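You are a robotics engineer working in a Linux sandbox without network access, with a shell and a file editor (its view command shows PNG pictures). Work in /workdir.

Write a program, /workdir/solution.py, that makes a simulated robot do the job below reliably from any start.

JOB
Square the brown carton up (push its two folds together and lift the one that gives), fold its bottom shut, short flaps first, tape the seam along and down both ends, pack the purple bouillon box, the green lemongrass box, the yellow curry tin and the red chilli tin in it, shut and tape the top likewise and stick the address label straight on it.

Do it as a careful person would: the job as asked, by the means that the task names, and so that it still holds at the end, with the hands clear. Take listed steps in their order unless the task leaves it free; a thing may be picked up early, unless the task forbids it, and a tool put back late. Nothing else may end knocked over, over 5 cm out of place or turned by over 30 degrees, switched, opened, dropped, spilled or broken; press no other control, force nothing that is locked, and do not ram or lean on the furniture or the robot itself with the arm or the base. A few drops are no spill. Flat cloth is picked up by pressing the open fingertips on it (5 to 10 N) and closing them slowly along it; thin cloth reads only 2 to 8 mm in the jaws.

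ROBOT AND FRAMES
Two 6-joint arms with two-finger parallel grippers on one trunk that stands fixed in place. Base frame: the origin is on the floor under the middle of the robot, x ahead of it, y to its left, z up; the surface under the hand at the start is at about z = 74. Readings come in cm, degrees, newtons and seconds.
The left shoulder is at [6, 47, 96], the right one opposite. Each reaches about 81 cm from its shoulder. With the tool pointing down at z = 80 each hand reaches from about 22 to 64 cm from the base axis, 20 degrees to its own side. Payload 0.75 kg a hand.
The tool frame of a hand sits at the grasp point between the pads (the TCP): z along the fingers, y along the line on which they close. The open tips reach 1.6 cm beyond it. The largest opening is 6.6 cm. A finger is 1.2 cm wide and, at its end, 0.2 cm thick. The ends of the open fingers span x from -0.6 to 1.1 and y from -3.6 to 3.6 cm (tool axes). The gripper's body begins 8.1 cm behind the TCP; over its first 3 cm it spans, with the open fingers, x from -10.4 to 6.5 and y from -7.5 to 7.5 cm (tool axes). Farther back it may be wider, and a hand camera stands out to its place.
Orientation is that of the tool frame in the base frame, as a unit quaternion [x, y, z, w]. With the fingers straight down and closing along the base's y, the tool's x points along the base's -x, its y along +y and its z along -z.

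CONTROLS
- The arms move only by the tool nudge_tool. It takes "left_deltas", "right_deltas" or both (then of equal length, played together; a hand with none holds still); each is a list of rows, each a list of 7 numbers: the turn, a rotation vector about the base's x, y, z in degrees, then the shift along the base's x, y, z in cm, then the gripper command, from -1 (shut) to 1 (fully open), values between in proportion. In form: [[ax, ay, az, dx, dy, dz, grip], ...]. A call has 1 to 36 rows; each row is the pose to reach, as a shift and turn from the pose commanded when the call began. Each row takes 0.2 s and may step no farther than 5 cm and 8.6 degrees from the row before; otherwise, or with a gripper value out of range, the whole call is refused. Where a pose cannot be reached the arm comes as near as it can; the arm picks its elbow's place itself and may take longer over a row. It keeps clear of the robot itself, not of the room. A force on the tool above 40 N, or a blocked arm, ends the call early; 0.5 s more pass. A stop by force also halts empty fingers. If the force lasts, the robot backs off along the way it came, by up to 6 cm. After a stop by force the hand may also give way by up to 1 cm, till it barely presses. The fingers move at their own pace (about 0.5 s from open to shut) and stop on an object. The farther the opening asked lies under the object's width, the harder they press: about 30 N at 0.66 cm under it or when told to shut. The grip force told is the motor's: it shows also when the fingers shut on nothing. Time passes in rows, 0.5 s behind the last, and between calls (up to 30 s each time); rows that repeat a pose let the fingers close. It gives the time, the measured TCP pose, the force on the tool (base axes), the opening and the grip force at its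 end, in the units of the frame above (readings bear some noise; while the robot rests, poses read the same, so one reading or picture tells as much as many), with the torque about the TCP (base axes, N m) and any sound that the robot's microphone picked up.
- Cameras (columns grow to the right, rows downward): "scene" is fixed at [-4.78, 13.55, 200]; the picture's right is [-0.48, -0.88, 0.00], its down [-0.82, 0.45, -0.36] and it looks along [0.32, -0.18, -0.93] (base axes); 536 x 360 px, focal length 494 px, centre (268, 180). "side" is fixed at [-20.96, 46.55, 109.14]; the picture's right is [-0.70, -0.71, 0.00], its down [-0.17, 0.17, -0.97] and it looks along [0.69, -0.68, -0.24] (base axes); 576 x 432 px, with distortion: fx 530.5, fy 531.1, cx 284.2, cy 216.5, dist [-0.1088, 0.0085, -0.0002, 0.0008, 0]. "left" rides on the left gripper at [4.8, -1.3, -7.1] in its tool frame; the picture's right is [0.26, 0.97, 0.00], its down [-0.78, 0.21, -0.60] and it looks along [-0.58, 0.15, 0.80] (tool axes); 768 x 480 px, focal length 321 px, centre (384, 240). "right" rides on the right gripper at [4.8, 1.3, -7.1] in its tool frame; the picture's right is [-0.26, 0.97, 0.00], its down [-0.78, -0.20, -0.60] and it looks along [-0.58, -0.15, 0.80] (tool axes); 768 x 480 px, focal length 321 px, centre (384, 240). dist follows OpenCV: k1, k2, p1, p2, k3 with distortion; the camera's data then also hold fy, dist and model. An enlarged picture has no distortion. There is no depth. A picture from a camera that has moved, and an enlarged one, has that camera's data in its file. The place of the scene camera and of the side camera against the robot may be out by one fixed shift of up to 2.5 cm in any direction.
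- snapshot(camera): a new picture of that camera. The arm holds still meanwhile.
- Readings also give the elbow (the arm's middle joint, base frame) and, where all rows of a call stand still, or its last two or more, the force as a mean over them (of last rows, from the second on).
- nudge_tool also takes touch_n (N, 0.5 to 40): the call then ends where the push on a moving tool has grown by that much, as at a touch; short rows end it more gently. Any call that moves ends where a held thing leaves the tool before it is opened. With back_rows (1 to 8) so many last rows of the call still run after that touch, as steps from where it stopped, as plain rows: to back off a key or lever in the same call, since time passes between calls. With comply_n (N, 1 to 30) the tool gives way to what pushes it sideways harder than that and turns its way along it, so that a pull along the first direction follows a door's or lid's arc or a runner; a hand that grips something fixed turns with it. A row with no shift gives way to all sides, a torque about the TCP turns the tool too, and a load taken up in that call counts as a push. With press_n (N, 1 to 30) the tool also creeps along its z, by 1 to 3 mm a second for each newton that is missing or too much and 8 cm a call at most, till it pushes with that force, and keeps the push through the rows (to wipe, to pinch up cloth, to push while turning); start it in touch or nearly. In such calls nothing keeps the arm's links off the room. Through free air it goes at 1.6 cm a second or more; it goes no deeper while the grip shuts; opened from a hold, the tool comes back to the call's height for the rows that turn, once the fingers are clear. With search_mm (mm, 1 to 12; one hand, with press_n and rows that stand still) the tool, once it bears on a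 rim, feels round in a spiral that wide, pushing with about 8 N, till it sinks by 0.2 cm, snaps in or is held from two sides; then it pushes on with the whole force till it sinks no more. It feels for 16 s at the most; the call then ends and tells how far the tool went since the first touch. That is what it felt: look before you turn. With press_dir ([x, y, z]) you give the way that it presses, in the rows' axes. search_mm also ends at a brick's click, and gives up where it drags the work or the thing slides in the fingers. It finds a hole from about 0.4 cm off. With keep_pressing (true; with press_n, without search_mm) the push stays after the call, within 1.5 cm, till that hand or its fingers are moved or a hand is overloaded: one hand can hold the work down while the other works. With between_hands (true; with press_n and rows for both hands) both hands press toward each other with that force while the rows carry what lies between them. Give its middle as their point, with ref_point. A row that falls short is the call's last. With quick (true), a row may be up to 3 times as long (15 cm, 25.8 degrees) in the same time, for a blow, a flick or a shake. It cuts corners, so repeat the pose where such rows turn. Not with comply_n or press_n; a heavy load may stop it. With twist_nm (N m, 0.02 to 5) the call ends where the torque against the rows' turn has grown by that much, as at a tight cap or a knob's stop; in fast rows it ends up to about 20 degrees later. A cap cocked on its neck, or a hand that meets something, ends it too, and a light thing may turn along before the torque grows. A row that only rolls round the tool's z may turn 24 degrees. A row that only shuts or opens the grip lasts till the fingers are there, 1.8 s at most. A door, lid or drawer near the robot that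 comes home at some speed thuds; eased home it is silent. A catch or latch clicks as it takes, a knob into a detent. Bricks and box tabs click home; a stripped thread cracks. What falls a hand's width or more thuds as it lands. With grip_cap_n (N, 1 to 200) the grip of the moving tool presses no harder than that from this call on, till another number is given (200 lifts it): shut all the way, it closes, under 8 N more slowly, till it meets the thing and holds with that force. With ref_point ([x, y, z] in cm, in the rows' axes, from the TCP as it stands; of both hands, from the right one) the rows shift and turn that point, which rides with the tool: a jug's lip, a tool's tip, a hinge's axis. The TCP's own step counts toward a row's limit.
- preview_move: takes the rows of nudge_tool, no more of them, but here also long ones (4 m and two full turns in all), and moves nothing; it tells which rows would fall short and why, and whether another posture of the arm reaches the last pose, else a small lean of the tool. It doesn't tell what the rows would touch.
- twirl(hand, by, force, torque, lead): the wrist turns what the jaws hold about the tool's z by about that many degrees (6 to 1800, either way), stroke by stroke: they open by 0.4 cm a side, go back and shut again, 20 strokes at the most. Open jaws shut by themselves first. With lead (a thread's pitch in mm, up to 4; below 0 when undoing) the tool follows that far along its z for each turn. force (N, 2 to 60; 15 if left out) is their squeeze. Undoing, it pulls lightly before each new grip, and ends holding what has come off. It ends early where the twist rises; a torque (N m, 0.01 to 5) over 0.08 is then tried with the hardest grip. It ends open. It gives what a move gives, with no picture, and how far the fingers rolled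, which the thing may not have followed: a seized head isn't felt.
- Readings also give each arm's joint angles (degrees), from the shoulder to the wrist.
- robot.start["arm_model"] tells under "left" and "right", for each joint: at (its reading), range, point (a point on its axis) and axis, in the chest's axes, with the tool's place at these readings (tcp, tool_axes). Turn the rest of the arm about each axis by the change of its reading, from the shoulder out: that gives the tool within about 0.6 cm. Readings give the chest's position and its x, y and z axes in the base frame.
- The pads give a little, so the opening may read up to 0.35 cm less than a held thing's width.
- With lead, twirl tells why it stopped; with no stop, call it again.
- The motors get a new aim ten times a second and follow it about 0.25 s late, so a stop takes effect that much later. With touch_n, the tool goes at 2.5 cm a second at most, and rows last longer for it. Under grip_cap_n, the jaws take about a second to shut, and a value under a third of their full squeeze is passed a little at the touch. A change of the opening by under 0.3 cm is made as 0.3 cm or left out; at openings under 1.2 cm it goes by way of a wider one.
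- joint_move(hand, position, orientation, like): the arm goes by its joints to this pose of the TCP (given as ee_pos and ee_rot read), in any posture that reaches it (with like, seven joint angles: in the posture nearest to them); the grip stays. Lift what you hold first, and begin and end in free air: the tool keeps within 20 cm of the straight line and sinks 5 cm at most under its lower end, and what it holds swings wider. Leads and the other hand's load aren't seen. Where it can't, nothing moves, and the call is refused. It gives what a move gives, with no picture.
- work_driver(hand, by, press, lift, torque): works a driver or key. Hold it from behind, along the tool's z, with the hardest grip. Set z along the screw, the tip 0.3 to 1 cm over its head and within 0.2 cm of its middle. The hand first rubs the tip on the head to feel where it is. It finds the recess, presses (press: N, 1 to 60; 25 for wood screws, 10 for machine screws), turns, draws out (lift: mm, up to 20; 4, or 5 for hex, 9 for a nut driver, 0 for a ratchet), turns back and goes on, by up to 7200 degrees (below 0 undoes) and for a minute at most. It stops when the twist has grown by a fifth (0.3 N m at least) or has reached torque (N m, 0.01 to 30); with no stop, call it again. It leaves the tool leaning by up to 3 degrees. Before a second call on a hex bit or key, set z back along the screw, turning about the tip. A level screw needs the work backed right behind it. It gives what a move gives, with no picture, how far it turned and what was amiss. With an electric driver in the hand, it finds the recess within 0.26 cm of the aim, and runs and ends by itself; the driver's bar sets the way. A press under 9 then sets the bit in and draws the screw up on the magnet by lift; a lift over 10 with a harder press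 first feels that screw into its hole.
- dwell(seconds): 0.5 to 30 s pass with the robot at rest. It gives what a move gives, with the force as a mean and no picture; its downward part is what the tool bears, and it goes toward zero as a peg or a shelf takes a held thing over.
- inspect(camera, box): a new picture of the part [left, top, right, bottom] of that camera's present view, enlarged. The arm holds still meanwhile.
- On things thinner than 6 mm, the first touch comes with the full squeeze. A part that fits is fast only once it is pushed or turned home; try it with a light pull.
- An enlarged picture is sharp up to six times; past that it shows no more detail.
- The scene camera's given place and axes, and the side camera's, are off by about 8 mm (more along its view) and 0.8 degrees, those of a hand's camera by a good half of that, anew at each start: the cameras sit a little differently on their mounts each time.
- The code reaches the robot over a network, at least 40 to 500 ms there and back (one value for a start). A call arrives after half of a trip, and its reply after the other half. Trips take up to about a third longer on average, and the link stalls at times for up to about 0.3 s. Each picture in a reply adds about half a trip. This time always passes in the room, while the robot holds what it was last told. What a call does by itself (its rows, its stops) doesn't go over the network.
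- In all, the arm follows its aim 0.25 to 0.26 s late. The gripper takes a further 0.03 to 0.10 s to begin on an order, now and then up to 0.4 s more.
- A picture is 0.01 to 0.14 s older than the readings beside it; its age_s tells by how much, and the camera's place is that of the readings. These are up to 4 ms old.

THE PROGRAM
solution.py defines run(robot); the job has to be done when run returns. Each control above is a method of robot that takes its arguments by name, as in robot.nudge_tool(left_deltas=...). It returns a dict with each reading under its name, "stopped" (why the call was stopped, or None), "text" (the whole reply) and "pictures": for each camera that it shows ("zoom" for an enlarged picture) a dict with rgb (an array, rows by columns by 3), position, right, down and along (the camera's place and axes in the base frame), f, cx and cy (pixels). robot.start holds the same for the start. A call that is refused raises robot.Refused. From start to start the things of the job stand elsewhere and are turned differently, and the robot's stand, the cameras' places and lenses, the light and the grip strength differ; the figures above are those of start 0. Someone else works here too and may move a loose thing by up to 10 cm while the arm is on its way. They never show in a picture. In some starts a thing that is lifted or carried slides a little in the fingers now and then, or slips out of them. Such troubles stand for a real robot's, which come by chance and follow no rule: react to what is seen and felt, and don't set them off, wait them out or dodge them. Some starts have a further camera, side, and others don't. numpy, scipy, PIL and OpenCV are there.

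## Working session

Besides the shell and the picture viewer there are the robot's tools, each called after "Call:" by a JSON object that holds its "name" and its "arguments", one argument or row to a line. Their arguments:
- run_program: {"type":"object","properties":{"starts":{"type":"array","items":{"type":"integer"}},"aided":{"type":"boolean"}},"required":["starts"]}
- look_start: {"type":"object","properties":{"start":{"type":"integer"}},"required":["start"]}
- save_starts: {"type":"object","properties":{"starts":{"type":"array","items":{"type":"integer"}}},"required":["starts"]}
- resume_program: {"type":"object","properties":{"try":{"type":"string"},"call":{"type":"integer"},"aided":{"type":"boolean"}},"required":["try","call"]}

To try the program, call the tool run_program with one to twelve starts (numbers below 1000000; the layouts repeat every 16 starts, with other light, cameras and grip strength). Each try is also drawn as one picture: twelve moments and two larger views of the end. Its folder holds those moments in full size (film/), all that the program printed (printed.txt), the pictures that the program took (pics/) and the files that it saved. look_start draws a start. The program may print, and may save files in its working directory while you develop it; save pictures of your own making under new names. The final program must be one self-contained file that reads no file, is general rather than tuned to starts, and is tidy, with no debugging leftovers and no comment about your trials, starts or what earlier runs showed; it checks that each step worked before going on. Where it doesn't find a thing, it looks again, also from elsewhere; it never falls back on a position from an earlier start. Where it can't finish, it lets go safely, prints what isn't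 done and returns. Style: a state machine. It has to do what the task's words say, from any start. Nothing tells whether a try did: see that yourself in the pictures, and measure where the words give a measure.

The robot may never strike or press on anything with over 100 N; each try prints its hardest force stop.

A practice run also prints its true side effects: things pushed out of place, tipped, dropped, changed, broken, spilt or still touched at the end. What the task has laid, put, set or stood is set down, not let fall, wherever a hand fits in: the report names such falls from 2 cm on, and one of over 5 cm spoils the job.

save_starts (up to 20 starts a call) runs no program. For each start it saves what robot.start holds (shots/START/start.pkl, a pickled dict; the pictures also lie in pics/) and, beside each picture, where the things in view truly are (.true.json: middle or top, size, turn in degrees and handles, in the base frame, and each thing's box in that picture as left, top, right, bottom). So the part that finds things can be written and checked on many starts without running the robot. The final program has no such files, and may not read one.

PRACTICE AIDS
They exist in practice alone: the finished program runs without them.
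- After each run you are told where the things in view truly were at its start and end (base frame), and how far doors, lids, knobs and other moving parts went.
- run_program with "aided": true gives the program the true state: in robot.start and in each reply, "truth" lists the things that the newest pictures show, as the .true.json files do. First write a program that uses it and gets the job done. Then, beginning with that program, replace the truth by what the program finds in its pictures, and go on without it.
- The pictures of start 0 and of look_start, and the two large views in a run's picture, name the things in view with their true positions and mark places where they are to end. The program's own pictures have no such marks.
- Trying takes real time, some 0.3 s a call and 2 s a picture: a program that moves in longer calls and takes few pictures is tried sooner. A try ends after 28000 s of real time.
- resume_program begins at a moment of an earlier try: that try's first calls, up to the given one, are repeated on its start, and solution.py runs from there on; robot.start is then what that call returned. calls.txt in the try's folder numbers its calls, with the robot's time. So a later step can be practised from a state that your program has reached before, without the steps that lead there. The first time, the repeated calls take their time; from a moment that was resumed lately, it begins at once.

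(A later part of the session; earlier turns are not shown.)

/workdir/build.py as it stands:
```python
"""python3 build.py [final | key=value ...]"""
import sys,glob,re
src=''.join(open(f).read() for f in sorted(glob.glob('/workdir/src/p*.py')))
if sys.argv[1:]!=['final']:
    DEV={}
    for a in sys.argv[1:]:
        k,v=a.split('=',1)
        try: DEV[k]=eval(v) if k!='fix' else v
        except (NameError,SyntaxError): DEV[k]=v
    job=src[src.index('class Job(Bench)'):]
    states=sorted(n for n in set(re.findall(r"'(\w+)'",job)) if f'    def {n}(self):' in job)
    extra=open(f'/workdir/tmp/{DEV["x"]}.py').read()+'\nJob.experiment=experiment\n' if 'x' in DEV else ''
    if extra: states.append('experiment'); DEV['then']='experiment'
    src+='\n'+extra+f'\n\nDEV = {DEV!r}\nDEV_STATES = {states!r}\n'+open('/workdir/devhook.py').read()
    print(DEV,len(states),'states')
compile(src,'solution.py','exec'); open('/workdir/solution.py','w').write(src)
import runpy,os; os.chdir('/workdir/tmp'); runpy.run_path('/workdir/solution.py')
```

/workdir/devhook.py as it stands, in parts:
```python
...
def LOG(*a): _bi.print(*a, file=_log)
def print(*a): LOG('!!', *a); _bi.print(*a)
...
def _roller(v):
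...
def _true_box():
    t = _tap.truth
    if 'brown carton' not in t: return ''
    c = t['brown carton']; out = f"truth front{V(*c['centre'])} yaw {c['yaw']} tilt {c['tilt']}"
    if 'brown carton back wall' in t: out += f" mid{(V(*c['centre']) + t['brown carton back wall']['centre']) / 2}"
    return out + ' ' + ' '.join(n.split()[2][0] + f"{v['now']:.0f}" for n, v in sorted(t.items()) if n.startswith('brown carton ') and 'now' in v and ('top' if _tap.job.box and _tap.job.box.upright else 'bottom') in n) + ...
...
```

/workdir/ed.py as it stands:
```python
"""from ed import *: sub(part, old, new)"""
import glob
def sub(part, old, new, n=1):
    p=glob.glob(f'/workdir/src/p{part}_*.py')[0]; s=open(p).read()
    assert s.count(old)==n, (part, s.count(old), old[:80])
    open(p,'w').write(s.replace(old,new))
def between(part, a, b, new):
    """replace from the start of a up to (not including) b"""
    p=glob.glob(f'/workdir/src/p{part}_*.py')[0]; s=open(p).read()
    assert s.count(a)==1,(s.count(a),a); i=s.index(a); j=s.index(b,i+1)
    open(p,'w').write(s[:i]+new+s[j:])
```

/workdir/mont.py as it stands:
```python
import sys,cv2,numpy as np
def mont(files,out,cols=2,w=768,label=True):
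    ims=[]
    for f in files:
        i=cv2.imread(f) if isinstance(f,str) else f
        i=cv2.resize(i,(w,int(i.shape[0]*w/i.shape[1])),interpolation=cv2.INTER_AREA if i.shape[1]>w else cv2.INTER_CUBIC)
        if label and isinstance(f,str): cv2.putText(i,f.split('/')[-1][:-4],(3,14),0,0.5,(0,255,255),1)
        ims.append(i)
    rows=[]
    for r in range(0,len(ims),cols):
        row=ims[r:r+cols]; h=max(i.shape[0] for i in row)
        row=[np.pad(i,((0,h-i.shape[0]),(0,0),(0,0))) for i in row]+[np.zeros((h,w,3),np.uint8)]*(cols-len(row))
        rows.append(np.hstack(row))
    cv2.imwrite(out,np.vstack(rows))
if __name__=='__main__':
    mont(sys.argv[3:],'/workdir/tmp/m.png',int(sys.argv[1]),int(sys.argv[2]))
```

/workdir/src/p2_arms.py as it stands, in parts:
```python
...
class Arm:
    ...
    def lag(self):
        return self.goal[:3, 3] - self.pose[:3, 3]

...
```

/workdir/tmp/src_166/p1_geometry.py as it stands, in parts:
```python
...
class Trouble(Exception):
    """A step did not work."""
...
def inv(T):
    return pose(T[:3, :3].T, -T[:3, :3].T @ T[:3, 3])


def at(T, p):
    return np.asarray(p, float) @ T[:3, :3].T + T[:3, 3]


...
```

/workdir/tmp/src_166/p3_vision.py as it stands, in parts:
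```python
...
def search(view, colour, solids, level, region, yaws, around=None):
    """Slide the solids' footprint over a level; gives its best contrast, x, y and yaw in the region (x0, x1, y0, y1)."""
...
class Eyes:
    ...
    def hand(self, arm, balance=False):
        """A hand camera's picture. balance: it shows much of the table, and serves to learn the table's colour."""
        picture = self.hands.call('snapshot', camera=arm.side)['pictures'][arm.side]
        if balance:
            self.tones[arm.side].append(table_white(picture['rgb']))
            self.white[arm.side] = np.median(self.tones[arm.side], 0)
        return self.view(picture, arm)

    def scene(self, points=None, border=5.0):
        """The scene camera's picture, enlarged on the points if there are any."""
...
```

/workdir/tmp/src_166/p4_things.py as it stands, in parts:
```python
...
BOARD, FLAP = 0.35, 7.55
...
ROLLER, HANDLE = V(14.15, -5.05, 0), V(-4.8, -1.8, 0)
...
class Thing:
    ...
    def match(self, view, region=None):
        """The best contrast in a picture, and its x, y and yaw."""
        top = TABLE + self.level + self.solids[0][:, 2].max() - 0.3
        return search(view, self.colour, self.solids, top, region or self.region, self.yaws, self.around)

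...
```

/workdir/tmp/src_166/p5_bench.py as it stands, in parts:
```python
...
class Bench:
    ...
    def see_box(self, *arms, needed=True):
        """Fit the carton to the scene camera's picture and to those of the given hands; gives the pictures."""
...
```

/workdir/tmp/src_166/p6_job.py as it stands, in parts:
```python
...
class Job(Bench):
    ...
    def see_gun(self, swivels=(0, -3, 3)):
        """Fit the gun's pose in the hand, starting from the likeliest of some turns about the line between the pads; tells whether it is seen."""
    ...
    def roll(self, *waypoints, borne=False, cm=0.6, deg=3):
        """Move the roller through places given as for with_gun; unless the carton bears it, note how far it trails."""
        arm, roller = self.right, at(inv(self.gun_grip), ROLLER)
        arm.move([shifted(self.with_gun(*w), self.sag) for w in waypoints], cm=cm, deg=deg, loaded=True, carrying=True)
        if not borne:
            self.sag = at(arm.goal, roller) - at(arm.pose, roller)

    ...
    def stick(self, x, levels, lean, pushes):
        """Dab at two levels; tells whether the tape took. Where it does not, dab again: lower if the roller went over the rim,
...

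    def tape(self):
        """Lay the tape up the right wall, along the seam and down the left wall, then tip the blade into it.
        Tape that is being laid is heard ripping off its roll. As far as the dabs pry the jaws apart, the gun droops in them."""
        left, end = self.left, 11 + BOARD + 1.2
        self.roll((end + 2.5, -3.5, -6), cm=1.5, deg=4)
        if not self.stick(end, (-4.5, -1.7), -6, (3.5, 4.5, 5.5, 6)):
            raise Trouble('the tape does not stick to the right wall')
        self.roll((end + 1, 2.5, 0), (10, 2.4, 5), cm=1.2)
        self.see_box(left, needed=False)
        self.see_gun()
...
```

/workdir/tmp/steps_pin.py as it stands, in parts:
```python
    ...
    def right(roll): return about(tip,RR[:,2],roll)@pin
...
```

```bash
cd /workdir && sed -n '360,403p;432,452p;478,492p;530,541p;568,597p;636,648p' runs/166_start183/log.txt | grep -v "inspe\|snaps\|truth front\|joint" | sed 's/ nudge / /; s/| tin.*//' | cut -c1-190
```

```text
== long_flaps at call 263 t 347 cpu 20
267 350s pinch_flap:1656<long_flaps:1787 R1 tip[48.6 -25.5 99.7] lag[-0.2 0.2 -0.2] a1 F[-9 -4 -3] w5.00
    fit 271_066 card share 0.80 n 286 x[38.8 -15.9 -42.3 87.5 0.2 97.5 -7.4 99.1 1.6 2.3 1.7 0.6] sd 0.07
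272 354s pinch_flap:1659<long_flaps:1787 R5 tip[35.7 -23.3 97.1] lag[-0 -0.1 -0.1] a0 F[2 -1 3] w5.00
273 355s pinch_flap:1660<long_flaps:1787 R2 tip[35.7 -23.3 97 ] lag[-0 -0.1 -0 ] a0 F[3 -1 6] w0.23
274 357s slide_box:1670<long_flaps:1787 R7 tip[36.4 -21.8 97 ] lag[-0 0.1 -0 ] a0 F[-2 -3 2] w0.23
275 359s slide_box:1672<long_flaps:1787 R2 tip[36.4 -21.8 97 ] lag[-0.1 0.1 -0 ] a0 F[-3 -3 0] w3.02
276 360s slide_box:1673<long_flaps:1787 R4 tip[36.4 -21.8 103.6] lag[-0 0.1 0.1] a0 F[1 1 -3] w3.02
    fit 278_067 card share 0.73 n 288 x[39.8 -14.8 -45.5 87.7 0.9 95.9 -6.2 97.3 -0.6 2.3 1.7 0.4] sd 0.06
279 362s long_flaps:1788 L1 tip[26.4 -5.2 102.4] lag[-0.1 0.3 -1.8] a2 F[3 -7 1] w5.00 R1 tip[36.4 -21.8 103.7] lag[-0 0.1 0 ] a0 F[1 0 -3] w6.59
    fit 287_068 card share 0.90 n 555 x[40. -14.6 -45.4 87.5 -1.5 100.5 -4.2 96.8 -0.8 2.2 1.7 0.4] sd 0.05
288 373s long_flaps:1794 L6 tip[42.6 -5.5 96.7] lag[-0.1 -0.1 0.3] a1 F[-5 8 0] w5.00 R6 tip[31.5 -24.3 95.8] lag[0.3 0.1 0.1] a0 F[-3 -3 -1] w6.59
289 374s long_flaps:1795 L2 tip[42.5 -5.6 96.7] lag[-0 0 0.2] a0 F[-3 3 -0] w0.23
290 375s long_flaps:1799 L2 tip[42.5 -5.6 96.7] lag[-0 0.1 0.2] a0 F[-2 3 0] w0.23
291 379s long_flaps:1800 R21 tip[37.8 -19 90.4] lag[-0.6 -0.1 -0.4] a1 F[2 0 7] w6.59
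    fit 293_069 card share 0.89 n 379 x[40.8 -14.3 -44.7 88.5 89.9 96.8 -2.9 95.8 -0.5 1.7 1.7 0.4] sd 0.03
294 383s long_flaps:1805 L14 tip[40.1 -8.5 94.7] lag[-1.3 -0.9 -0.2] a2 F[-2 16 5] w0.25 R14 tip[38.3 -18.8 90.3] lag[-0.2 -0.1 -0.3] a1 F[-5 -4 4] w6.59
295 387s long_flaps:1808 L15 tip[37.7 -12 92.5] lag[-0.4 0.9 -3.7] a4 F[2 -6 19] w4.45
296 388s long_flaps:1813 R5 tip[36 -21.1 100 ] lag[-0.1 0 0 ] a0 F[1 1 -4] w6.59
    fit 299_070 card share 0.81 n 368 x[41. -14.7 -41.4 87.3 90. 90. 90. 90. -0.5 1.6 1.7 0.4] sd 0.03
== tape at call 318 t 422 cpu 23
321 424s roll:1912<tape:1956 R5 tip[57 -26.1 107 ] lag[-0.1 0.1 1 ] a2 F[-0 1 -2] w2.16 M[-18 5 2]
322 425s roll:1912<tape:1957 R2 tip[56.9 -25.8 106 ] lag[-0.1 0.2 1.1] a1 F[1 0 -1] w2.16 M[-12 6 8]
323 426s roll:1912<tape:1957 R2 tip[55.4 -24.4 105.7] lag[-1 1.7 1.4] a3 F[15 0 -2] w2.16 M[-9 -56 9] | heard: rip
324 428s roll:1912<tape:1957 R3 tip[57.1 -25.9 106.2] lag[-0.2 0.4 1 ] a1 F[-10 -3 -8] w2.16 M[18 -3 -9]
325 429s roll:1912<tape:1957 R3 tip[57 -25.7 109 ] lag[-0.2 0.2 0.9] a1 F[-10 -2 -9] w2.16 M[19 2 -8]
326 430s roll:1912<tape:1957 R2 tip[55.2 -24 108.8] lag[-1 1.4 1.1] a3 F[13 1 -2] w2.18 M[0 -76 4] | heard: rip
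327 431s roll:1912<tape:1957 R3 tip[56.8 -25.7 109.1] lag[-0.2 0.3 0.8] a1 F[-9 -2 -8] w2.18 M[12 5 -4]
328 434s roll:1912<tape:1959 R11 tip[50.4 -19.7 113.3] lag[-0 -0.2 1.1] a2 F[12 5 0] w2.18 M[-12 24 4]
    fit 330_076 card share 0.75 n 259 x[40.8 -14.6 -41.9 88.1 90. 90. 90. 90. -0.5 1.6 1.7 0.4] sd 0.07
    fit 332_077 tape share 0.56 n 102 x[0.3 0.3 -0.1 0.1 -0.9 2.3] sd 0.20 roll [51.6 -23.9 104.8] roller [47.5 -20.2 94.1] | gun [50.6, -22.9, 108.7] -53.0 t89
333 436s roll:1912<tape:1962 R3 tip[51 -20.1 113.3] lag[0 -0.1 0.9] a1 F[-9 -4 -9] w2.18 M[22 2 -4]
334 441s roll:1912<tape:1963 R22 tip[45.5 -16 110.2] lag[-1.4 1.6 0.9] a4 F[12 3 -0] w2.29 M[-14 -83 5] | heard: rip
    tape:1966
!! tape: the roller has pushed the carton along
== hold_shut at call 353 t 481 cpu 24
    fit 357_080 card share 0.37 n 108 x[41.1 -14. -41.2 84.4 89.5 90. 88.2 90. -0.5 1.6 1.7 0.4] sd 0.72
    fit 358_081 card share 0.97 n 456 x[37.6 -11. -41. 87.2 86.4 90. 83.2 90. -2.2 2.5 1.7 0.4] sd 0.03
359 484s hold_shut:2156 L1 tip[32.9 69.9 105.2] lag[0.2 0 -0.1] a0 F[2 3 -1] w6.55
362 491s hold_shut:2158 L14 tip[33.3 -7.8 92.5] lag[-0.4 0.9 -3.3] a4 F[2 -7 19] w6.55
    fit 364_082 card share 0.87 n 393 x[37.7 -11.1 -41.3 87.3 90. 90. 90. 90. -2.2 2.4 1.7 0.4] sd 0.04
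    fit 395_088 card share 0.82 n 283 x[37.4 -10.9 -41.6 87.8 90. 90. 90. 90. -2.2 2.1 1.7 0.4] sd 0.05
    fit 397_089 tape share 0.58 n 108 x[0. -0.1 -0. 0.6 -0. -0.4] sd 0.18 roll [49. -20.9 105. ] roller [45. -17.8 94.1] | gun [47.9, -19.8, 108.9] -51.0 t88
398 536s roll:1912<tape:1962 R2 tip[47.6 -16.3 113.1] lag[0.1 -0 0.9] a1 F[2 2 -1] w2.16 M[-2 6 0]
399 541s roll:1912<tape:1963 R22 tip[42.7 -12.3 110.4] lag[-1.9 1.9 0.6] a5 F[11 2 -1] w2.33 M[29 -100 9] | heard: rip
    tape:1966
!! tape: the roller has pushed the carton along
== hold_shut at call 419 t 582 cpu 29
    fit 423_092 card share 0.36 n 96 x[37.4 -10.7 -41.5 84.2 88.6 90. 90. 90. -2.2 2.1 1.7 0.4] sd 0.66
    fit 424_093 card share 0.98 n 351 x[34.6 -8.1 -41.5 87. 88.6 90. 83.4 90. -1.5 1.1 0.7 0.4] sd 0.04
425 585s carry_box:1685<hold_shut:2154 L1 tip[32.9 69.8 105.1] lag[0.2 0.1 -0.1] a0 F[1 1 -3] w6.55 R1 tip[33.3 -69.5 105 ] lag[0.1 0 -0 ] a0 F[2 -3 1] w6.57
    fit 430_094 card share 0.91 n 414 x[34.5 -8.1 -41.5 87.2 88.4 90. 89.3 90. 2. 0.9 -0.4 11.5] sd 0.04
431 597s carry_box:1691<hold_shut:2154 L30 tip[37.2 1.1 96.1] lag[-0.1 -0.3 -0 ] a0 F[0 -0 -4] w6.55 R30 tip[42.9 -29.8 95.9] lag[0 0 0.1] a1 F[1 0 -5] w6.57
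    fit 435_095 card share 0.94 n 239 x[40.3 -14.6 -45.6 87.1 86.5 90. 88.9 90. 2. 1. -0.4 11.5] sd 0.03
436 603s hold_shut:2156 L1 tip[32.8 69.8 105.2] lag[0.2 0 -0.2] a0 F[4 2 -3] w6.55
439 610s hold_shut:2158 L14 tip[36.3 -11.2 92.5] lag[-0.4 1 -3.4] a4 F[3 -6 19] w6.55
    fit 441_096 card share 0.80 n 354 x[40.3 -14.6 -45.8 87.3 90. 90. 90. 90. 2. 0.9 -0.4 11.5] sd 0.03
    fit 472_102 card share 0.83 n 276 x[39.9 -14.3 -46.9 87.5 90. 90. 90. 90. 2. 0.9 -0.4 11.5] sd 0.09
    fit 474_103 tape share 0.52 n 98 x[0.4 0.3 -0.2 -0.4 -1.4 1.1] sd 0.19 roll [50.3 -25.3 104.9] roller [46.6 -21.5 94.1] | gun [49.4, -24.3, 108.8] -57.0 t89
475 656s roll:1912<tape:1962 R2 tip[49.7 -20.5 113.3] lag[-0 -0.1 0.8] a1 F[-7 -4 -9] w2.16 M[19 10 -1]
476 661s roll:1912<tape:1963 R22 tip[43.6 -14.8 112.3] lag[-0.2 0.5 -1.2] a2 F[2 -1 6] w2.16 M[29 0 9] | heard: rip, rip, rip
477 664s tape:1970 L13 tip[37.6 -2.9 100.2] lag[-0.1 -0.2 -0.1] a1 F[5 -11 1] w6.55
479 669s tape:1973 L13 tip[41.6 -5.9 89.3] lag[0 0.8 -3.4] a3 F[-5 8 21] w6.59
```

```bash
cd /workdir && for b in 136 145 146 147 151 161 164 165 166; do cat runs/${b}_start*/printed.txt; done | sed 's/row [0-9]*/row N/; s/at [0-9]* N/at N/' | cut -c1-110 | sort | uniq -c | sort -rn | head -40; grep -l "pushed the carton along" runs/1[3-6]*/printed.txt
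```

```text
     89 The carton is packed, taped and labelled.
     12 pack: the green lemongrass box is not where it was
     12 fetch_gun: did not find the tape gun
     10 pack: the purple bouillon box is not where it was
      9 while letting go: lost the green lemongrass box
      8 while letting go: lost the red chilli tin
      8 pack: the yellow curry tin is not where it was
      8 make_room: the carton did not follow the hand
      7 pack: stopped in row N (right hand): the held thing left the tool; the commanded pose is now the measured one
      6 while letting go: lost the purple bouillon box
      6 short_flaps: stopped in row N (right hand): the arm was blocked; the commanded pose is now the measured one
      6 pack: stopped in row N (left hand): the held thing left the tool; the commanded pose is now the measured one
      6 pack: did not find the purple bouillon box
      6 pack: did not find the green lemongrass box
      6 check_tape: the tape does not cover the seam and both ends
      5 stand_up: the back flap is not between the fingers
      5 pack: the red chilli tin is not where it was
      5 make_room: the purple bouillon box is not where it was
      5 make_room: no free place for the goods
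      5 fetch_gun: missed the gun's handle
      4 pack: stopped (right hand): the force on the tool passed its limit at N (the readings are from after the stop)
      4 pack: no way to get at the red chilli tin
      4 make_room: the yellow curry tin is not where it was
      4 find_gun: no way to get at the fallen gun
      4 Not done: pack the goods, fold its top, tape its top, stick the label on.
      3 while letting go: lost the yellow curry tin
      3 return_gun: stopped in row N (right hand): the held thing left the tool; the commanded pose is now the measure
      3 make_room: the red chilli tin is not where it was
      3 make_room: stopped in row N (left hand): the held thing left the tool; the commanded pose is now the measured 
      3 fetch_gun: the tape gun is not where it was
      3 fetch_gun: stopped in row N (right hand): the held thing left the tool; the commanded pose is now the measured
      3 Not done: square the carton, fold its bottom, tape its bottom, pack the goods, fold its top, tape its top, sti
      2 while letting go: stopped (right hand): the force on the tool passed its limit at N (the readings are from aft
      2 tape: the roller has pushed the carton along
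      2 pack: the hand has met something over the red chilli tin
      2 pack: no way to get at the green lemongrass box
      2 pack: no free way for the right arm
      2 hang_gun: cannot see how the gun hangs
      2 Not done: put the gun back.
      1 while letting go: stopped in row N (right hand): the force on the tool passed its limit at N (the readings are
runs/166_start183/printed.txt
```

```bash
cd /workdir && sed -n '/^def _state/,$p' devhook.py | cut -c1-240; ls runs/166_start183/*trouble*; python3 mont.py 2 700 runs/166_start183/f335_trouble_scene.jpg runs/166_start183/f336_trouble_left.jpg runs/166_start183/f337_trouble_right.jpg runs/166_start183/f401_trouble_left.jpg
```

```text
def _state(name, f):
    def g(self):
        LOG(f'== {name} at call {_tap.move and _tap.move[0]} t {_tap.t:.0f} cpu {_time.process_time():.0f}')
        if _tap.move:
            with open(f'job_{_tap.move[1]:.1f}_{name}.pkl', 'wb') as h:
                _pk.dump((_tap.move, name), h); o = self.eyes.overview; keep = dict(o.__dict__)
                for k in ('rgb', 'light', 'hue', 'chroma', 'dark'): o.__dict__.pop(k, None)
                _P(h).dump(self); o.__dict__.update(keep)
        if name == DEV.get('stop') or (name, self.done) == DEV.get('stop'): raise _Stop
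        try: return f(self)
        except Trouble:
            LOG('   ', ' '.join(f'{x.name}:{x.lineno}' for x in _tb.extract_tb(_sys.exc_info()[2])[1:])); self.troubled = getattr(self, 'troubled', 0) + 1
            for cam in ('scene', 'left', 'right') if DEV.get('shots', 1) else ():
                cv2.imwrite(f'f{_tap.n + 1:03d}_trouble_{cam}.jpg', (self.eyes.scene(grid((25, 60), (-35, 5), (80, 80))) if cam == 'scene' else self.eyes.hand(getattr(self, cam))).rgb[..., ::-1])
            LOG('      ' + _true_box())
            if self.troubled > DEV.get('troubles', 99): LOG('!!', name, _sys.exc_info()[1]); _bi.print(name, _sys.exc_info()[1]); raise _Stop
            raise
    return g
for _n in DEV_STATES: setattr(Job, _n, _state(_n, getattr(Job, _n)))
def run(robot):
    global _tap
    _tap = _Tap(robot); t = robot.start['time_s']; state = 'survey'
    if t > 0:
        hits = []
        for p in sorted(_glob.glob(f'/workdir/runs/{DEV["src"]}*/job_*.pkl'), key=lambda p: -_os.path.getmtime(p)):
            move, name = _pk.load(open(p, 'rb'))
            if move[0] == DEV['call'] and DEV.get('state', name) == name: hits.append(p)
        h = open(hits[-1], 'rb'); _tap.move, state = _pk.load(h); job = _U(h).load(); _tap.n = _tap.move[0]; job.troubled = 0; LOG('resumed', hits[-1], np.subtract(_tap.move[2], robot.start['right_ee_pos']))
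        for a in job.hands.arms: a.read(robot.start)
        state = DEV.get('then', state); exec(DEV.get('fix', ''), globals(), dict(job=job))
    else: job = Job(_tap)
    _tap.job = job
    try: job.run(state)
    except _Stop: LOG('stopped')
    except Exception: LOG(_tb.format_exc()); _bi.print(_tb.format_exc()[-400:])
    LOG(f'end t {_tap.t:.0f} cpu {_time.process_time():.0f}')ls: cannot access 'runs/166_start183/*trouble*': No such file or directory
[ WARN:0@0.008] global loadsave.cpp:275 findDecoder imread_('runs/166_start183/f335_trouble_scene.jpg'): can't open/read file: check file path/integrity
Traceback (most recent call last):
  File "/workdir/mont.py", line 16, in <module>
    mont(sys.argv[3:],'/workdir/tmp/m.png',int(sys.argv[1]),int(sys.argv[2]))
    ~~~~^^^^^^^^^^^^^^^^^^^^^^^^^^^^^^^^^^^^^^^^^^^^^^^^^^^^^^^^^^^^^^^^^^^^^
  File "/workdir/mont.py", line 6, in mont
    i=cv2.resize(i,(w,int(i.shape[0]*w/i.shape[1])),interpolation=cv2.INTER_AREA if i.shape[1]>w else cv2.INTER_CUBIC)
                          ^^^^^^^
AttributeError: 'NoneType' object has no attribute 'shape'
```

View /workdir/tmp/m.png

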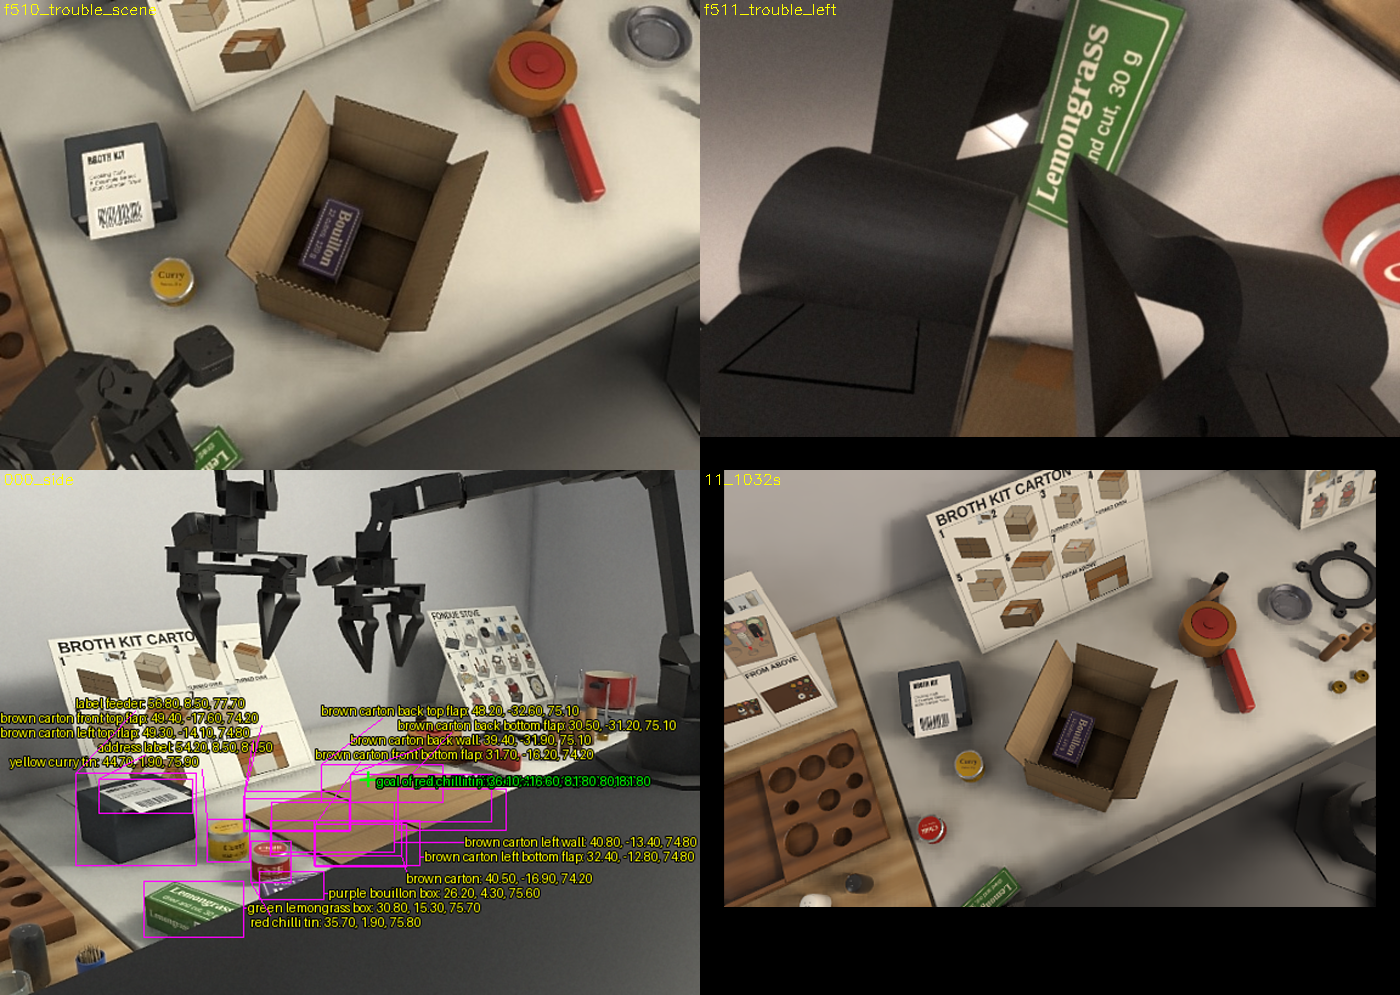

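```bash
cd /workdir && sed -n '/^def _roller/,/^def _true_box/p' devhook.py | cut -c1-220; cat > tmp/xroll.py <<'EOF'
def experiment(self):
    left, end = self.left, 11 + BOARD + 1.2
    def probe():
        v = self.eyes.hand(left); cv2.imwrite(f'f{_tap.n:03d}_L.jpg', v.rgb[..., ::-1]); tr = dict(_tap.truth)
        v = self.eyes.scene(self.box.points); cv2.imwrite(f'f{_tap.n:03d}_S.jpg', v.rgb[..., ::-1]); tr.update(_tap.truth); s = _true_box()
        self.eyes.hand(self.right); tr.update(_tap.truth)
        LOG('      ' + s + ''.join(_roller(v) for n, v in tr.items() if n == 'red tape gun'), 'est', at(inv(self.box.pose), at(self.right.pose @ inv(self.gun_grip), ROLLER)) - Z * self.box.top)
    self.roll((end + 2.5, -3.5, -6), cm=1.5, deg=4)
    self.stick(end, (-4.5, -1.7), -6, (3.5, 4.5, 5.5, 6))
    self.roll((end + 1, 2.5, 0), (10, 2.4, 5), cm=1.2)
    self.see_box(left, needed=False)
    self.see_gun()
    self.roll((10, 1.8, 5)); probe()
    for w in ((10, 0.3, 5), (9.7, -1, 5), (8, -1, 5), (6, -1, 5), (4, -1, 5), (1, -1, 5)):
        self.roll(w, borne=True); probe()
    return None
EOF
python3 build.py src=166_start183 call=318 x=xroll
```

```text
def _roller(v):
    j, t = _tap.job, _tap.truth; B = j.box.pose @ pose(p=Z * j.box.top)
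    out = f" read{at(inv(B), at(j.right.pose @ inv(j.gun_grip), ROLLER))} G{_tap.last.get('right_grip_force')}"
    if 'brown carton' in t and 'brown carton back wall' in t:
        a, b = V(*t['brown carton']['centre']), V(*t['brown carton back wall']['centre']); m = (a + b) / 2
        yaw = t['brown carton']['yaw']; yaw += 180 * (abs(wrap(yaw - j.box.state[2])) > 90)
        _tap.B = pose(turn(Z, yaw), V(m[0], m[1], TABLE + j.box.top))
    else: _tap.B = B
    if not v.get('handles'): out += f" centre{at(inv(_tap.B), v['centre'])} model{at(inv(B), at(j.right.pose @ inv(j.gun_grip), 0 * X))}"
    if v.get('handles'):
        c, h = at(inv(_tap.B), v['centre']), at(inv(_tap.B), v['handles'][0]); d = unit(c - h); n = unit(np.cross(d, np.cross(-Y, d)))
        x = turn(n, -np.degrees(np.arctan2(1.8, 9.35))) @ d
        G = inv(B) @ j.right.pose @ inv(j.gun_grip)
        out += f" true{c + x * ROLLER[0] + np.cross(n, x) * ROLLER[1]} lean {np.degrees(np.arctan2(x[0], -x[2])):.0f} read {np.degrees(np.arctan2(G[0, 0], -G[2, 0])):.0f}"
    return out
def _true_box():
{'src': '166_start183', 'call': 318, 'x': 'xroll', 'then': 'experiment'} 21 states
```

Call:
{"name": "resume_program", "arguments": {
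  "try": "166_start183",
  "call": 318,
  "aided": true
}}

```text
start 183: the program ran to its end; ended at 448 s after 40 calls; force stops 0; side effects: kit carton back bottom is still touched; kit carton front bottom is still touched; kit gun is still touched; picture: runs/167_start183/film.png
truly, at the start (base frame, cm): brown carton middle [49.2, -17.8, 74.2], turned -107.0 degrees; purple bouillon box middle [26.9, -7.8, 75.6], turned 107.0 degrees; brown carton inside top [45.0, -16.5, 81.8], turned -107.0 degrees; green lemongrass box middle [26.4, 12.0, 75.7], turned -57.0 degrees; yellow curry tin middle [42.3, 2.2, 75.9], turned -106.0 degrees; red chilli tin middle [44.3, 13.0, 75.8], turned 22.0 degrees; address label middle [55.7, 8.0, 81.5], turned -66.0 degrees; brown carton back wall middle [44.8, -32.1, 75.1], turned to 178.0 degrees (shut 90.0, open 0.0); brown carton back bottom flap middle [36.3, -29.5, 75.1], turned to 0.0 degrees (shut 90.0, open 0.0); brown carton right bottom flap middle [35.6, -32.9, 74.4], turned to -0.0 degrees (shut 90.0, open 0.0); brown carton back top flap middle [53.3, -34.7, 75.1], turned to 0.0 degrees (shut 90.0, open 0.0); brown carton front bottom flap middle [40.8, -15.1, 74.2], turned to 0.0 degrees (shut 90.0, open 0.0); brown carton left wall middle [50.3, -14.4, 74.8], turned to 2.0 degrees (shut 90.0, open 0.0); brown carton left bottom flap middle [42.2, -11.9, 74.8], turned to 0.0 degrees (shut 90.0, open 0.0); red tape gun middle [41.7, -51.1, 76.9], turned -4.0 degrees; brown carton front top flap middle [57.7, -20.4, 74.2], turned to 0.0 degrees (shut 90.0, open 0.0)
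truly, at the end (base frame, cm): brown carton middle [32.3, -16.9, 86.6], turned -41.0 degrees; purple bouillon box middle [27.5, 0.3, 75.6], turned -150.0 degrees; brown carton inside top [37.3, -11.1, 91.1], turned -41.0 degrees; green lemongrass box middle [26.4, 12.0, 75.7], turned -57.0 degrees; yellow curry tin middle [43.6, 6.2, 75.9], turned -25.0 degrees; red chilli tin middle [44.3, 13.0, 75.8], turned 22.0 degrees; address label middle [55.7, 8.0, 81.5], turned -66.0 degrees; brown carton front bottom flap middle [34.8, -14.0, 91.7], turned to 90.3 degrees (shut 90.0, open 0.0); brown carton back bottom flap middle [40.3, -8.6, 91.7], turned to 90.5 degrees (shut 90.0, open 0.0); brown carton left bottom flap middle [31.9, -6.6, 91.2], turned to 91.7 degrees (shut 90.0, open 0.0); brown carton right bottom flap middle [43.2, -16.0, 90.9], turned to 96.0 degrees (shut 90.0, open 0.0); red tape gun middle [46.9, -20.2, 106.1], turned -50.0 degrees; brown carton back wall middle [42.8, -5.7, 86.6], turned to 92.6 degrees (shut 90.0, open 0.0); brown carton left wall middle [29.1, -3.9, 86.6], turned to 87.4 degrees (shut 90.0, open 0.0); brown carton right wall middle [46.0, -18.6, 86.6], turned to 87.4 degrees (shut 90.0, open 0.0); brown carton front top flap middle [32.3, -16.8, 77.8], turned to 0.5 degrees (shut 90.0, open 0.0)
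truly, parts that move: brown carton back wall turns from 90 (shut) to 0 (open) degrees: 178 at the start, 45 to 178 on the way, 92.6 at the end; brown carton back bottom flap turns from 90 (shut) to 0 (open) degrees: 0 at the start, -25.3 to 90.5 on the way, 90.5 at the end; brown carton right bottom flap turns from 90 (shut) to 0 (open) degrees: -0 at the start, -0.2 to 158.6 on the way, 96 at the end; brown carton back top flap turns from 90 (shut) to 0 (open) degrees: 0 at the start, -0.5 to 1.9 on the way, -0.1 at the end; brown carton front bottom flap turns from 90 (shut) to 0 (open) degrees: 0 at the start, -1.5 to 90.3 on the way, 90.3 at the end; brown carton left wall turns from 90 (shut) to 0 (open) degrees: 2 at the start, 2 to 135 on the way, 87.4 at the end; brown carton left bottom flap turns from 90 (shut) to 0 (open) degrees: 0 at the start, 0 to 152 on the way, 91.7 at the end; brown carton front top flap turns from 90 (shut) to 0 (open) degrees: 0 at the start, -0.7 to 8.9 on the way, 0.5 at the end
Not done: tape its bottom, pack the goods, fold its top, tape its top, stick the label on, put the gun back.
```

```bash
cd /workdir && grep -v "inspe\|snaps" runs/167_start183/log.txt | tail -20 | sed 's/| tin[^|]*//' | cut -c1-230; python3 mont.py 3 500 $(ls runs/167_start183/f*_L.jpg | sed -n '1p;3p;4p;5p;6p;7p')
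```

```text
326 434s roll:1912<experiment:2370 nudge R11 tip[50.5 -19.7 113.3] lag[-0.1 -0.2 1.2] a2 F[10 6 1] w2.18 M[-10 19 5]
    fit 328_001 card share 0.70 n 244 x[40.8 -14.6 -42. 88.1 90. 90. 90. 90. -0.5 1.6 1.7 0.4] sd 0.06
      truth front[35.1 -20.1 86.6] yaw -41.0 tilt 90 mid[40.4 -14.5 86.6] b90 f90 l92 r96 sq87
    fit 330_002 tape share 0.55 n 99 x[0.3 0.4 -0.1 0.2 -0.7 2.5] sd 0.20 roll [51.7 -23.9 104.8] roller [47.7 -20.2 94.1] | gun [50.7, -22.9, 108.7] -52.0 t89
331 436s roll:1912<experiment:2373 nudge R3 tip[50.9 -20.4 113.3] lag[-0 -0 0.9] a1 F[-7 -4 -9] w2.18 M[12 14 -2]
      truth front[ 35.1 -20.1  86.6] yaw -41.0 tilt 90 mid[ 40.4 -14.5  86.6] b90 f90 l92 r96 sq87 read[10.1 -0.   2.1] G32.6 true[11.3 -0.3  2. ] lean 8 read 4 est [10.1 -0.   2.1]
335 438s roll:1912<experiment:2375 nudge R4 tip[51.1 -20.7 111.6] lag[-0.3 0.3 0.9] a1 F[10 4 0] w2.18 M[-14 -16 0]
      truth front[ 35.1 -20.1  86.6] yaw -41.0 tilt 90 mid[ 40.4 -14.5  86.6] b90 f90 l92 r96 sq87 read[10.7 -0.2  0.3] G32.4 true[12.  -0.3  0.3] lean 10 read 5 est [10.7 -0.2  0.3]
339 439s roll:1912<experiment:2375 nudge R4 tip[51.2 -20.9 110.2] lag[-0.6 0.8 1 ] a2 F[11 3 -1] w2.18 M[-12 -22 5]
      truth front[ 35.1 -20.   86.6] yaw -41.0 tilt 90 mid[ 40.4 -14.4  86.6] b90 f90 l92 r96 sq87 read[11.2 -0.4 -1.1] G32.3 true[12.4 -0.6 -1.1] lean 10 read 6 est [11.2 -0.4 -1.1]
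343 441s roll:1912<experiment:2375 nudge R4 tip[50.6 -20.6 110.1] lag[-1.2 1.6 1.1] a3 F[12 1 -1] w2.18 M[-9 -66 6] | heard: rip
      truth front[ 35.1 -20.   86.6] yaw -41.0 tilt 90 mid[ 40.4 -14.4  86.6] b90 f90 l92 r96 sq87 read[11.1 -0.8 -1.2] G32.5 true[12.6 -0.8 -1.2] lean 13 read 7 est [11.1 -0.8 -1.2]
347 443s roll:1912<experiment:2375 nudge R5 tip[49.3 -19.7 110.2] lag[-1.5 2 1 ] a4 F[13 2 0] w2.25 M[-22 -87 11]
      truth front[ 35.1 -20.   86.6] yaw -41.0 tilt 90 mid[ 40.4 -14.4  86.6] b90 f90 l92 r96 sq87 read[ 9.9 -1.  -1.1] G33.3 true[12.4 -1.1 -1. ] lean 16 read 8 est [ 9.9 -1.  -1.1]
351 445s roll:1912<experiment:2375 nudge R5 tip[47.8 -18.2 110.2] lag[-1.5 1.8 1 ] a4 F[13 2 -0] w2.29 M[-5 -93 8]
      truth front[ 33.9 -18.7  86.6] yaw -41.0 tilt 90 mid[ 39.2 -13.1  86.6] b90 f90 l92 r96 sq87 read[ 7.8 -0.9 -1.1] G32.9 true[12.5 -1.  -1. ] lean 18 read 8 est [ 7.8 -0.9 -1.1]
355 448s roll:1912<experiment:2375 nudge R6 tip[46 -16.3 110.2] lag[-1.8 2 1 ] a4 F[14 2 -2] w2.29 M[-4 -100 11]
      truth front[ 32.3 -16.9  86.6] yaw -41.0 tilt 90 mid[ 37.5 -11.3  86.6] b90 f90 l92 r96 sq87 read[ 5.2 -0.8 -1. ] G33.2 true[12.5 -1.2 -1. ] lean 18 read 9 est [ 5.2 -0.8 -1. ]
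!! Not done: tape its bottom, pack the goods, fold its top, tape its top, stick the label on, put the gun back.
end t 448 cpu 2
```

View /workdir/tmp/m.png

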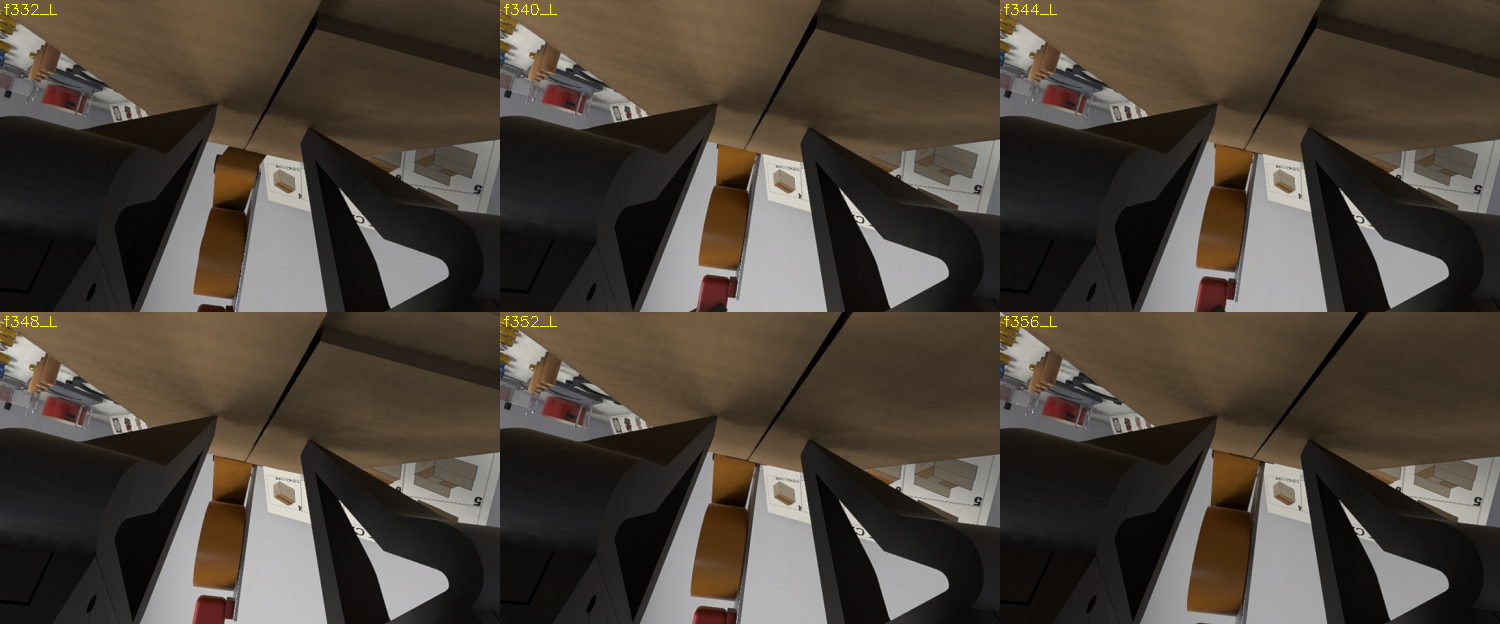

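```bash
cd /workdir; python3 - <<'EOF'
import glob,re,numpy as np
D=[]
for f in glob.glob('runs/16[1456]_start*/log.txt'):
    L=[l for l in open(f) if re.match(r'\d+ \d+s roll:\d+<tape',l)]
    for a,b in zip(L,L[1:]):
        if re.search(r' R2[1-3] ',b) and re.search(r' R[1-5] ',a):
            z=lambda l:float(re.search(r'lag\[(.*?)\]',l).group(1).split()[2])
            D.append((z(a),z(b),z(a)-z(b)))
D=np.array(D); print(len(D),np.percentile(D,[0,2,5,25,50,75,100],axis=0).round(2), np.sort(D[:,2])[:8])
EOF
```

```text
85 [[ 0.   -3.2   0.  ]
 [ 0.27 -1.83  1.05]
 [ 0.42 -1.7   1.62]
 [ 0.6  -1.4   1.9 ]
 [ 0.8  -1.3   2.  ]
 [ 0.9  -1.1   2.2 ]
 [ 1.5   0.9   3.2 ]] [0.  0.3 1.4 1.5 1.6 1.7 1.8 1.8]
```

```bash
cd /workdir && python3 - <<'EOF'
from ed import *
sub(6,"""        self.roll((10, 1.8, 5))
        self.roll((10, 0.3, 5), (9.7, -1, 5), (1, -1, 5), borne=True)
""","""        if not any(self.land(x) for x in (10, 9, 8)):
            raise Trouble('the roller does not come to rest on the seam')
        self.roll((1, -1, 5), borne=True)
""")
sub(6,"""    def tape(self):
""","""    def land(self, x):
        \"\"\"Press the roller onto the seam; if it slides off the rim instead, lift it again. Tells whether the carton bears it.\"\"\"
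        self.roll((x, 1.8, 5))
        free = self.right.lag[2]
        self.roll((x, 0.3, 5), (x - 0.3, -1, 5), borne=True)
        borne = self.right.lag[2] < free - 0.8
        if not borne:
            self.roll((x + 0.5, 2.4, 5), borne=True)
        return borne

    def tape(self):
""")
EOF
python3 build.py src=166_start183 call=318 stop=turn_over
```

```text
{'src': '166_start183', 'call': 318, 'stop': 'turn_over'} 20 states
```

Call:
{"name": "resume_program", "arguments": {
  "try": "166_start183",
  "call": 318,
  "aided": true
}}

```text
start 183: the program ran to its end; ended at 531 s after 65 calls; force stops 0; side effects: none; picture: runs/168_start183/film.png
truly, at the start (base frame, cm): brown carton middle [49.2, -17.8, 74.2], turned -107.0 degrees; purple bouillon box middle [26.9, -7.8, 75.6], turned 107.0 degrees; brown carton inside top [45.0, -16.5, 81.8], turned -107.0 degrees; green lemongrass box middle [26.4, 12.0, 75.7], turned -57.0 degrees; yellow curry tin middle [42.3, 2.2, 75.9], turned -106.0 degrees; red chilli tin middle [44.3, 13.0, 75.8], turned 22.0 degrees; address label middle [55.7, 8.0, 81.5], turned -66.0 degrees; brown carton back wall middle [44.8, -32.1, 75.1], turned to 178.0 degrees (shut 90.0, open 0.0); brown carton back bottom flap middle [36.3, -29.5, 75.1], turned to 0.0 degrees (shut 90.0, open 0.0); brown carton right bottom flap middle [35.6, -32.9, 74.4], turned to -0.0 degrees (shut 90.0, open 0.0); brown carton back top flap middle [53.3, -34.7, 75.1], turned to 0.0 degrees (shut 90.0, open 0.0); brown carton front bottom flap middle [40.8, -15.1, 74.2], turned to 0.0 degrees (shut 90.0, open 0.0); brown carton left wall middle [50.3, -14.4, 74.8], turned to 2.0 degrees (shut 90.0, open 0.0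); brown carton left bottom flap middle [42.2, -11.9, 74.8], turned to 0.0 degrees (shut 90.0, open 0.0); red tape gun middle [41.7, -51.1, 76.9], turned -4.0 degrees; brown carton front top flap middle [57.7, -20.4, 74.2], turned to 0.0 degrees (shut 90.0, open 0.0)
truly, at the end (base frame, cm): brown carton middle [36.1, -19.8, 86.6], turned -38.0 degrees; purple bouillon box middle [27.5, 0.3, 75.6], turned -150.0 degrees; brown carton inside top [40.8, -13.7, 91.1], turned -38.0 degrees; green lemongrass box middle [26.4, 12.0, 75.7], turned -57.0 degrees; yellow curry tin middle [43.6, 6.2, 75.9], turned -25.0 degrees; red chilli tin middle [44.3, 13.0, 75.8], turned 22.0 degrees; address label middle [55.7, 8.0, 81.5], turned -66.0 degrees; wooden leg middle [36.1, -68.2, 78.0], turned -90.0 degrees; wooden leg middle [36.1, -73.8, 78.0], turned -90.0 degrees; wooden leg middle [36.1, -79.4, 78.0], turned -90.0 degrees; thumb nut middle [29.1, -66.3, 74.6], turned -90.0 degrees; thumb nut middle [29.1, -71.9, 74.6], turned -90.0 degrees; wooden leg middle [36.1, -85.0, 78.0], turned -90.0 degrees; thumb nut middle [29.1, -77.5, 74.6], turned -90.0 degrees; green dip pot middle [26.2, 52.2, 75.8], turned -90.0 degrees; snuffer lid middle [27.1, -85.4, 75.1], turned -90.0 degrees
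truly, parts that move: brown carton back wall turns from 90 (shut) to 0 (open) degrees: 178 at the start, 92.6 to 178 on the way, 92.6 at the end; brown carton back bottom flap turns from 90 (shut) to 0 (open) degrees: 0 at the start, 0 to 90.5 on the way, 90.5 at the end; brown carton right bottom flap turns from 90 (shut) to 0 (open) degrees: -0 at the start, -0 to 96 on the way, 96 at the end; brown carton back top flap turns from 90 (shut) to 0 (open) degrees: 0 at the start, 0 to 2.5 on the way, 1.9 at the end; brown carton front bottom flap turns from 90 (shut) to 0 (open) degrees: 0 at the start, 0 to 90.3 on the way, 90.3 at the end; brown carton left wall turns from 90 (shut) to 0 (open) degrees: 2 at the start, 2 to 87.4 on the way, 87.4 at the end; brown carton left bottom flap turns from 90 (shut) to 0 (open) degrees: 0 at the start, 0 to 91.7 on the way, 91.7 at the end; brown carton front top flap turns from 90 (shut) to 0 (open) degrees: 0 at the start, 0 to 0 on the way, 0 at the end
```

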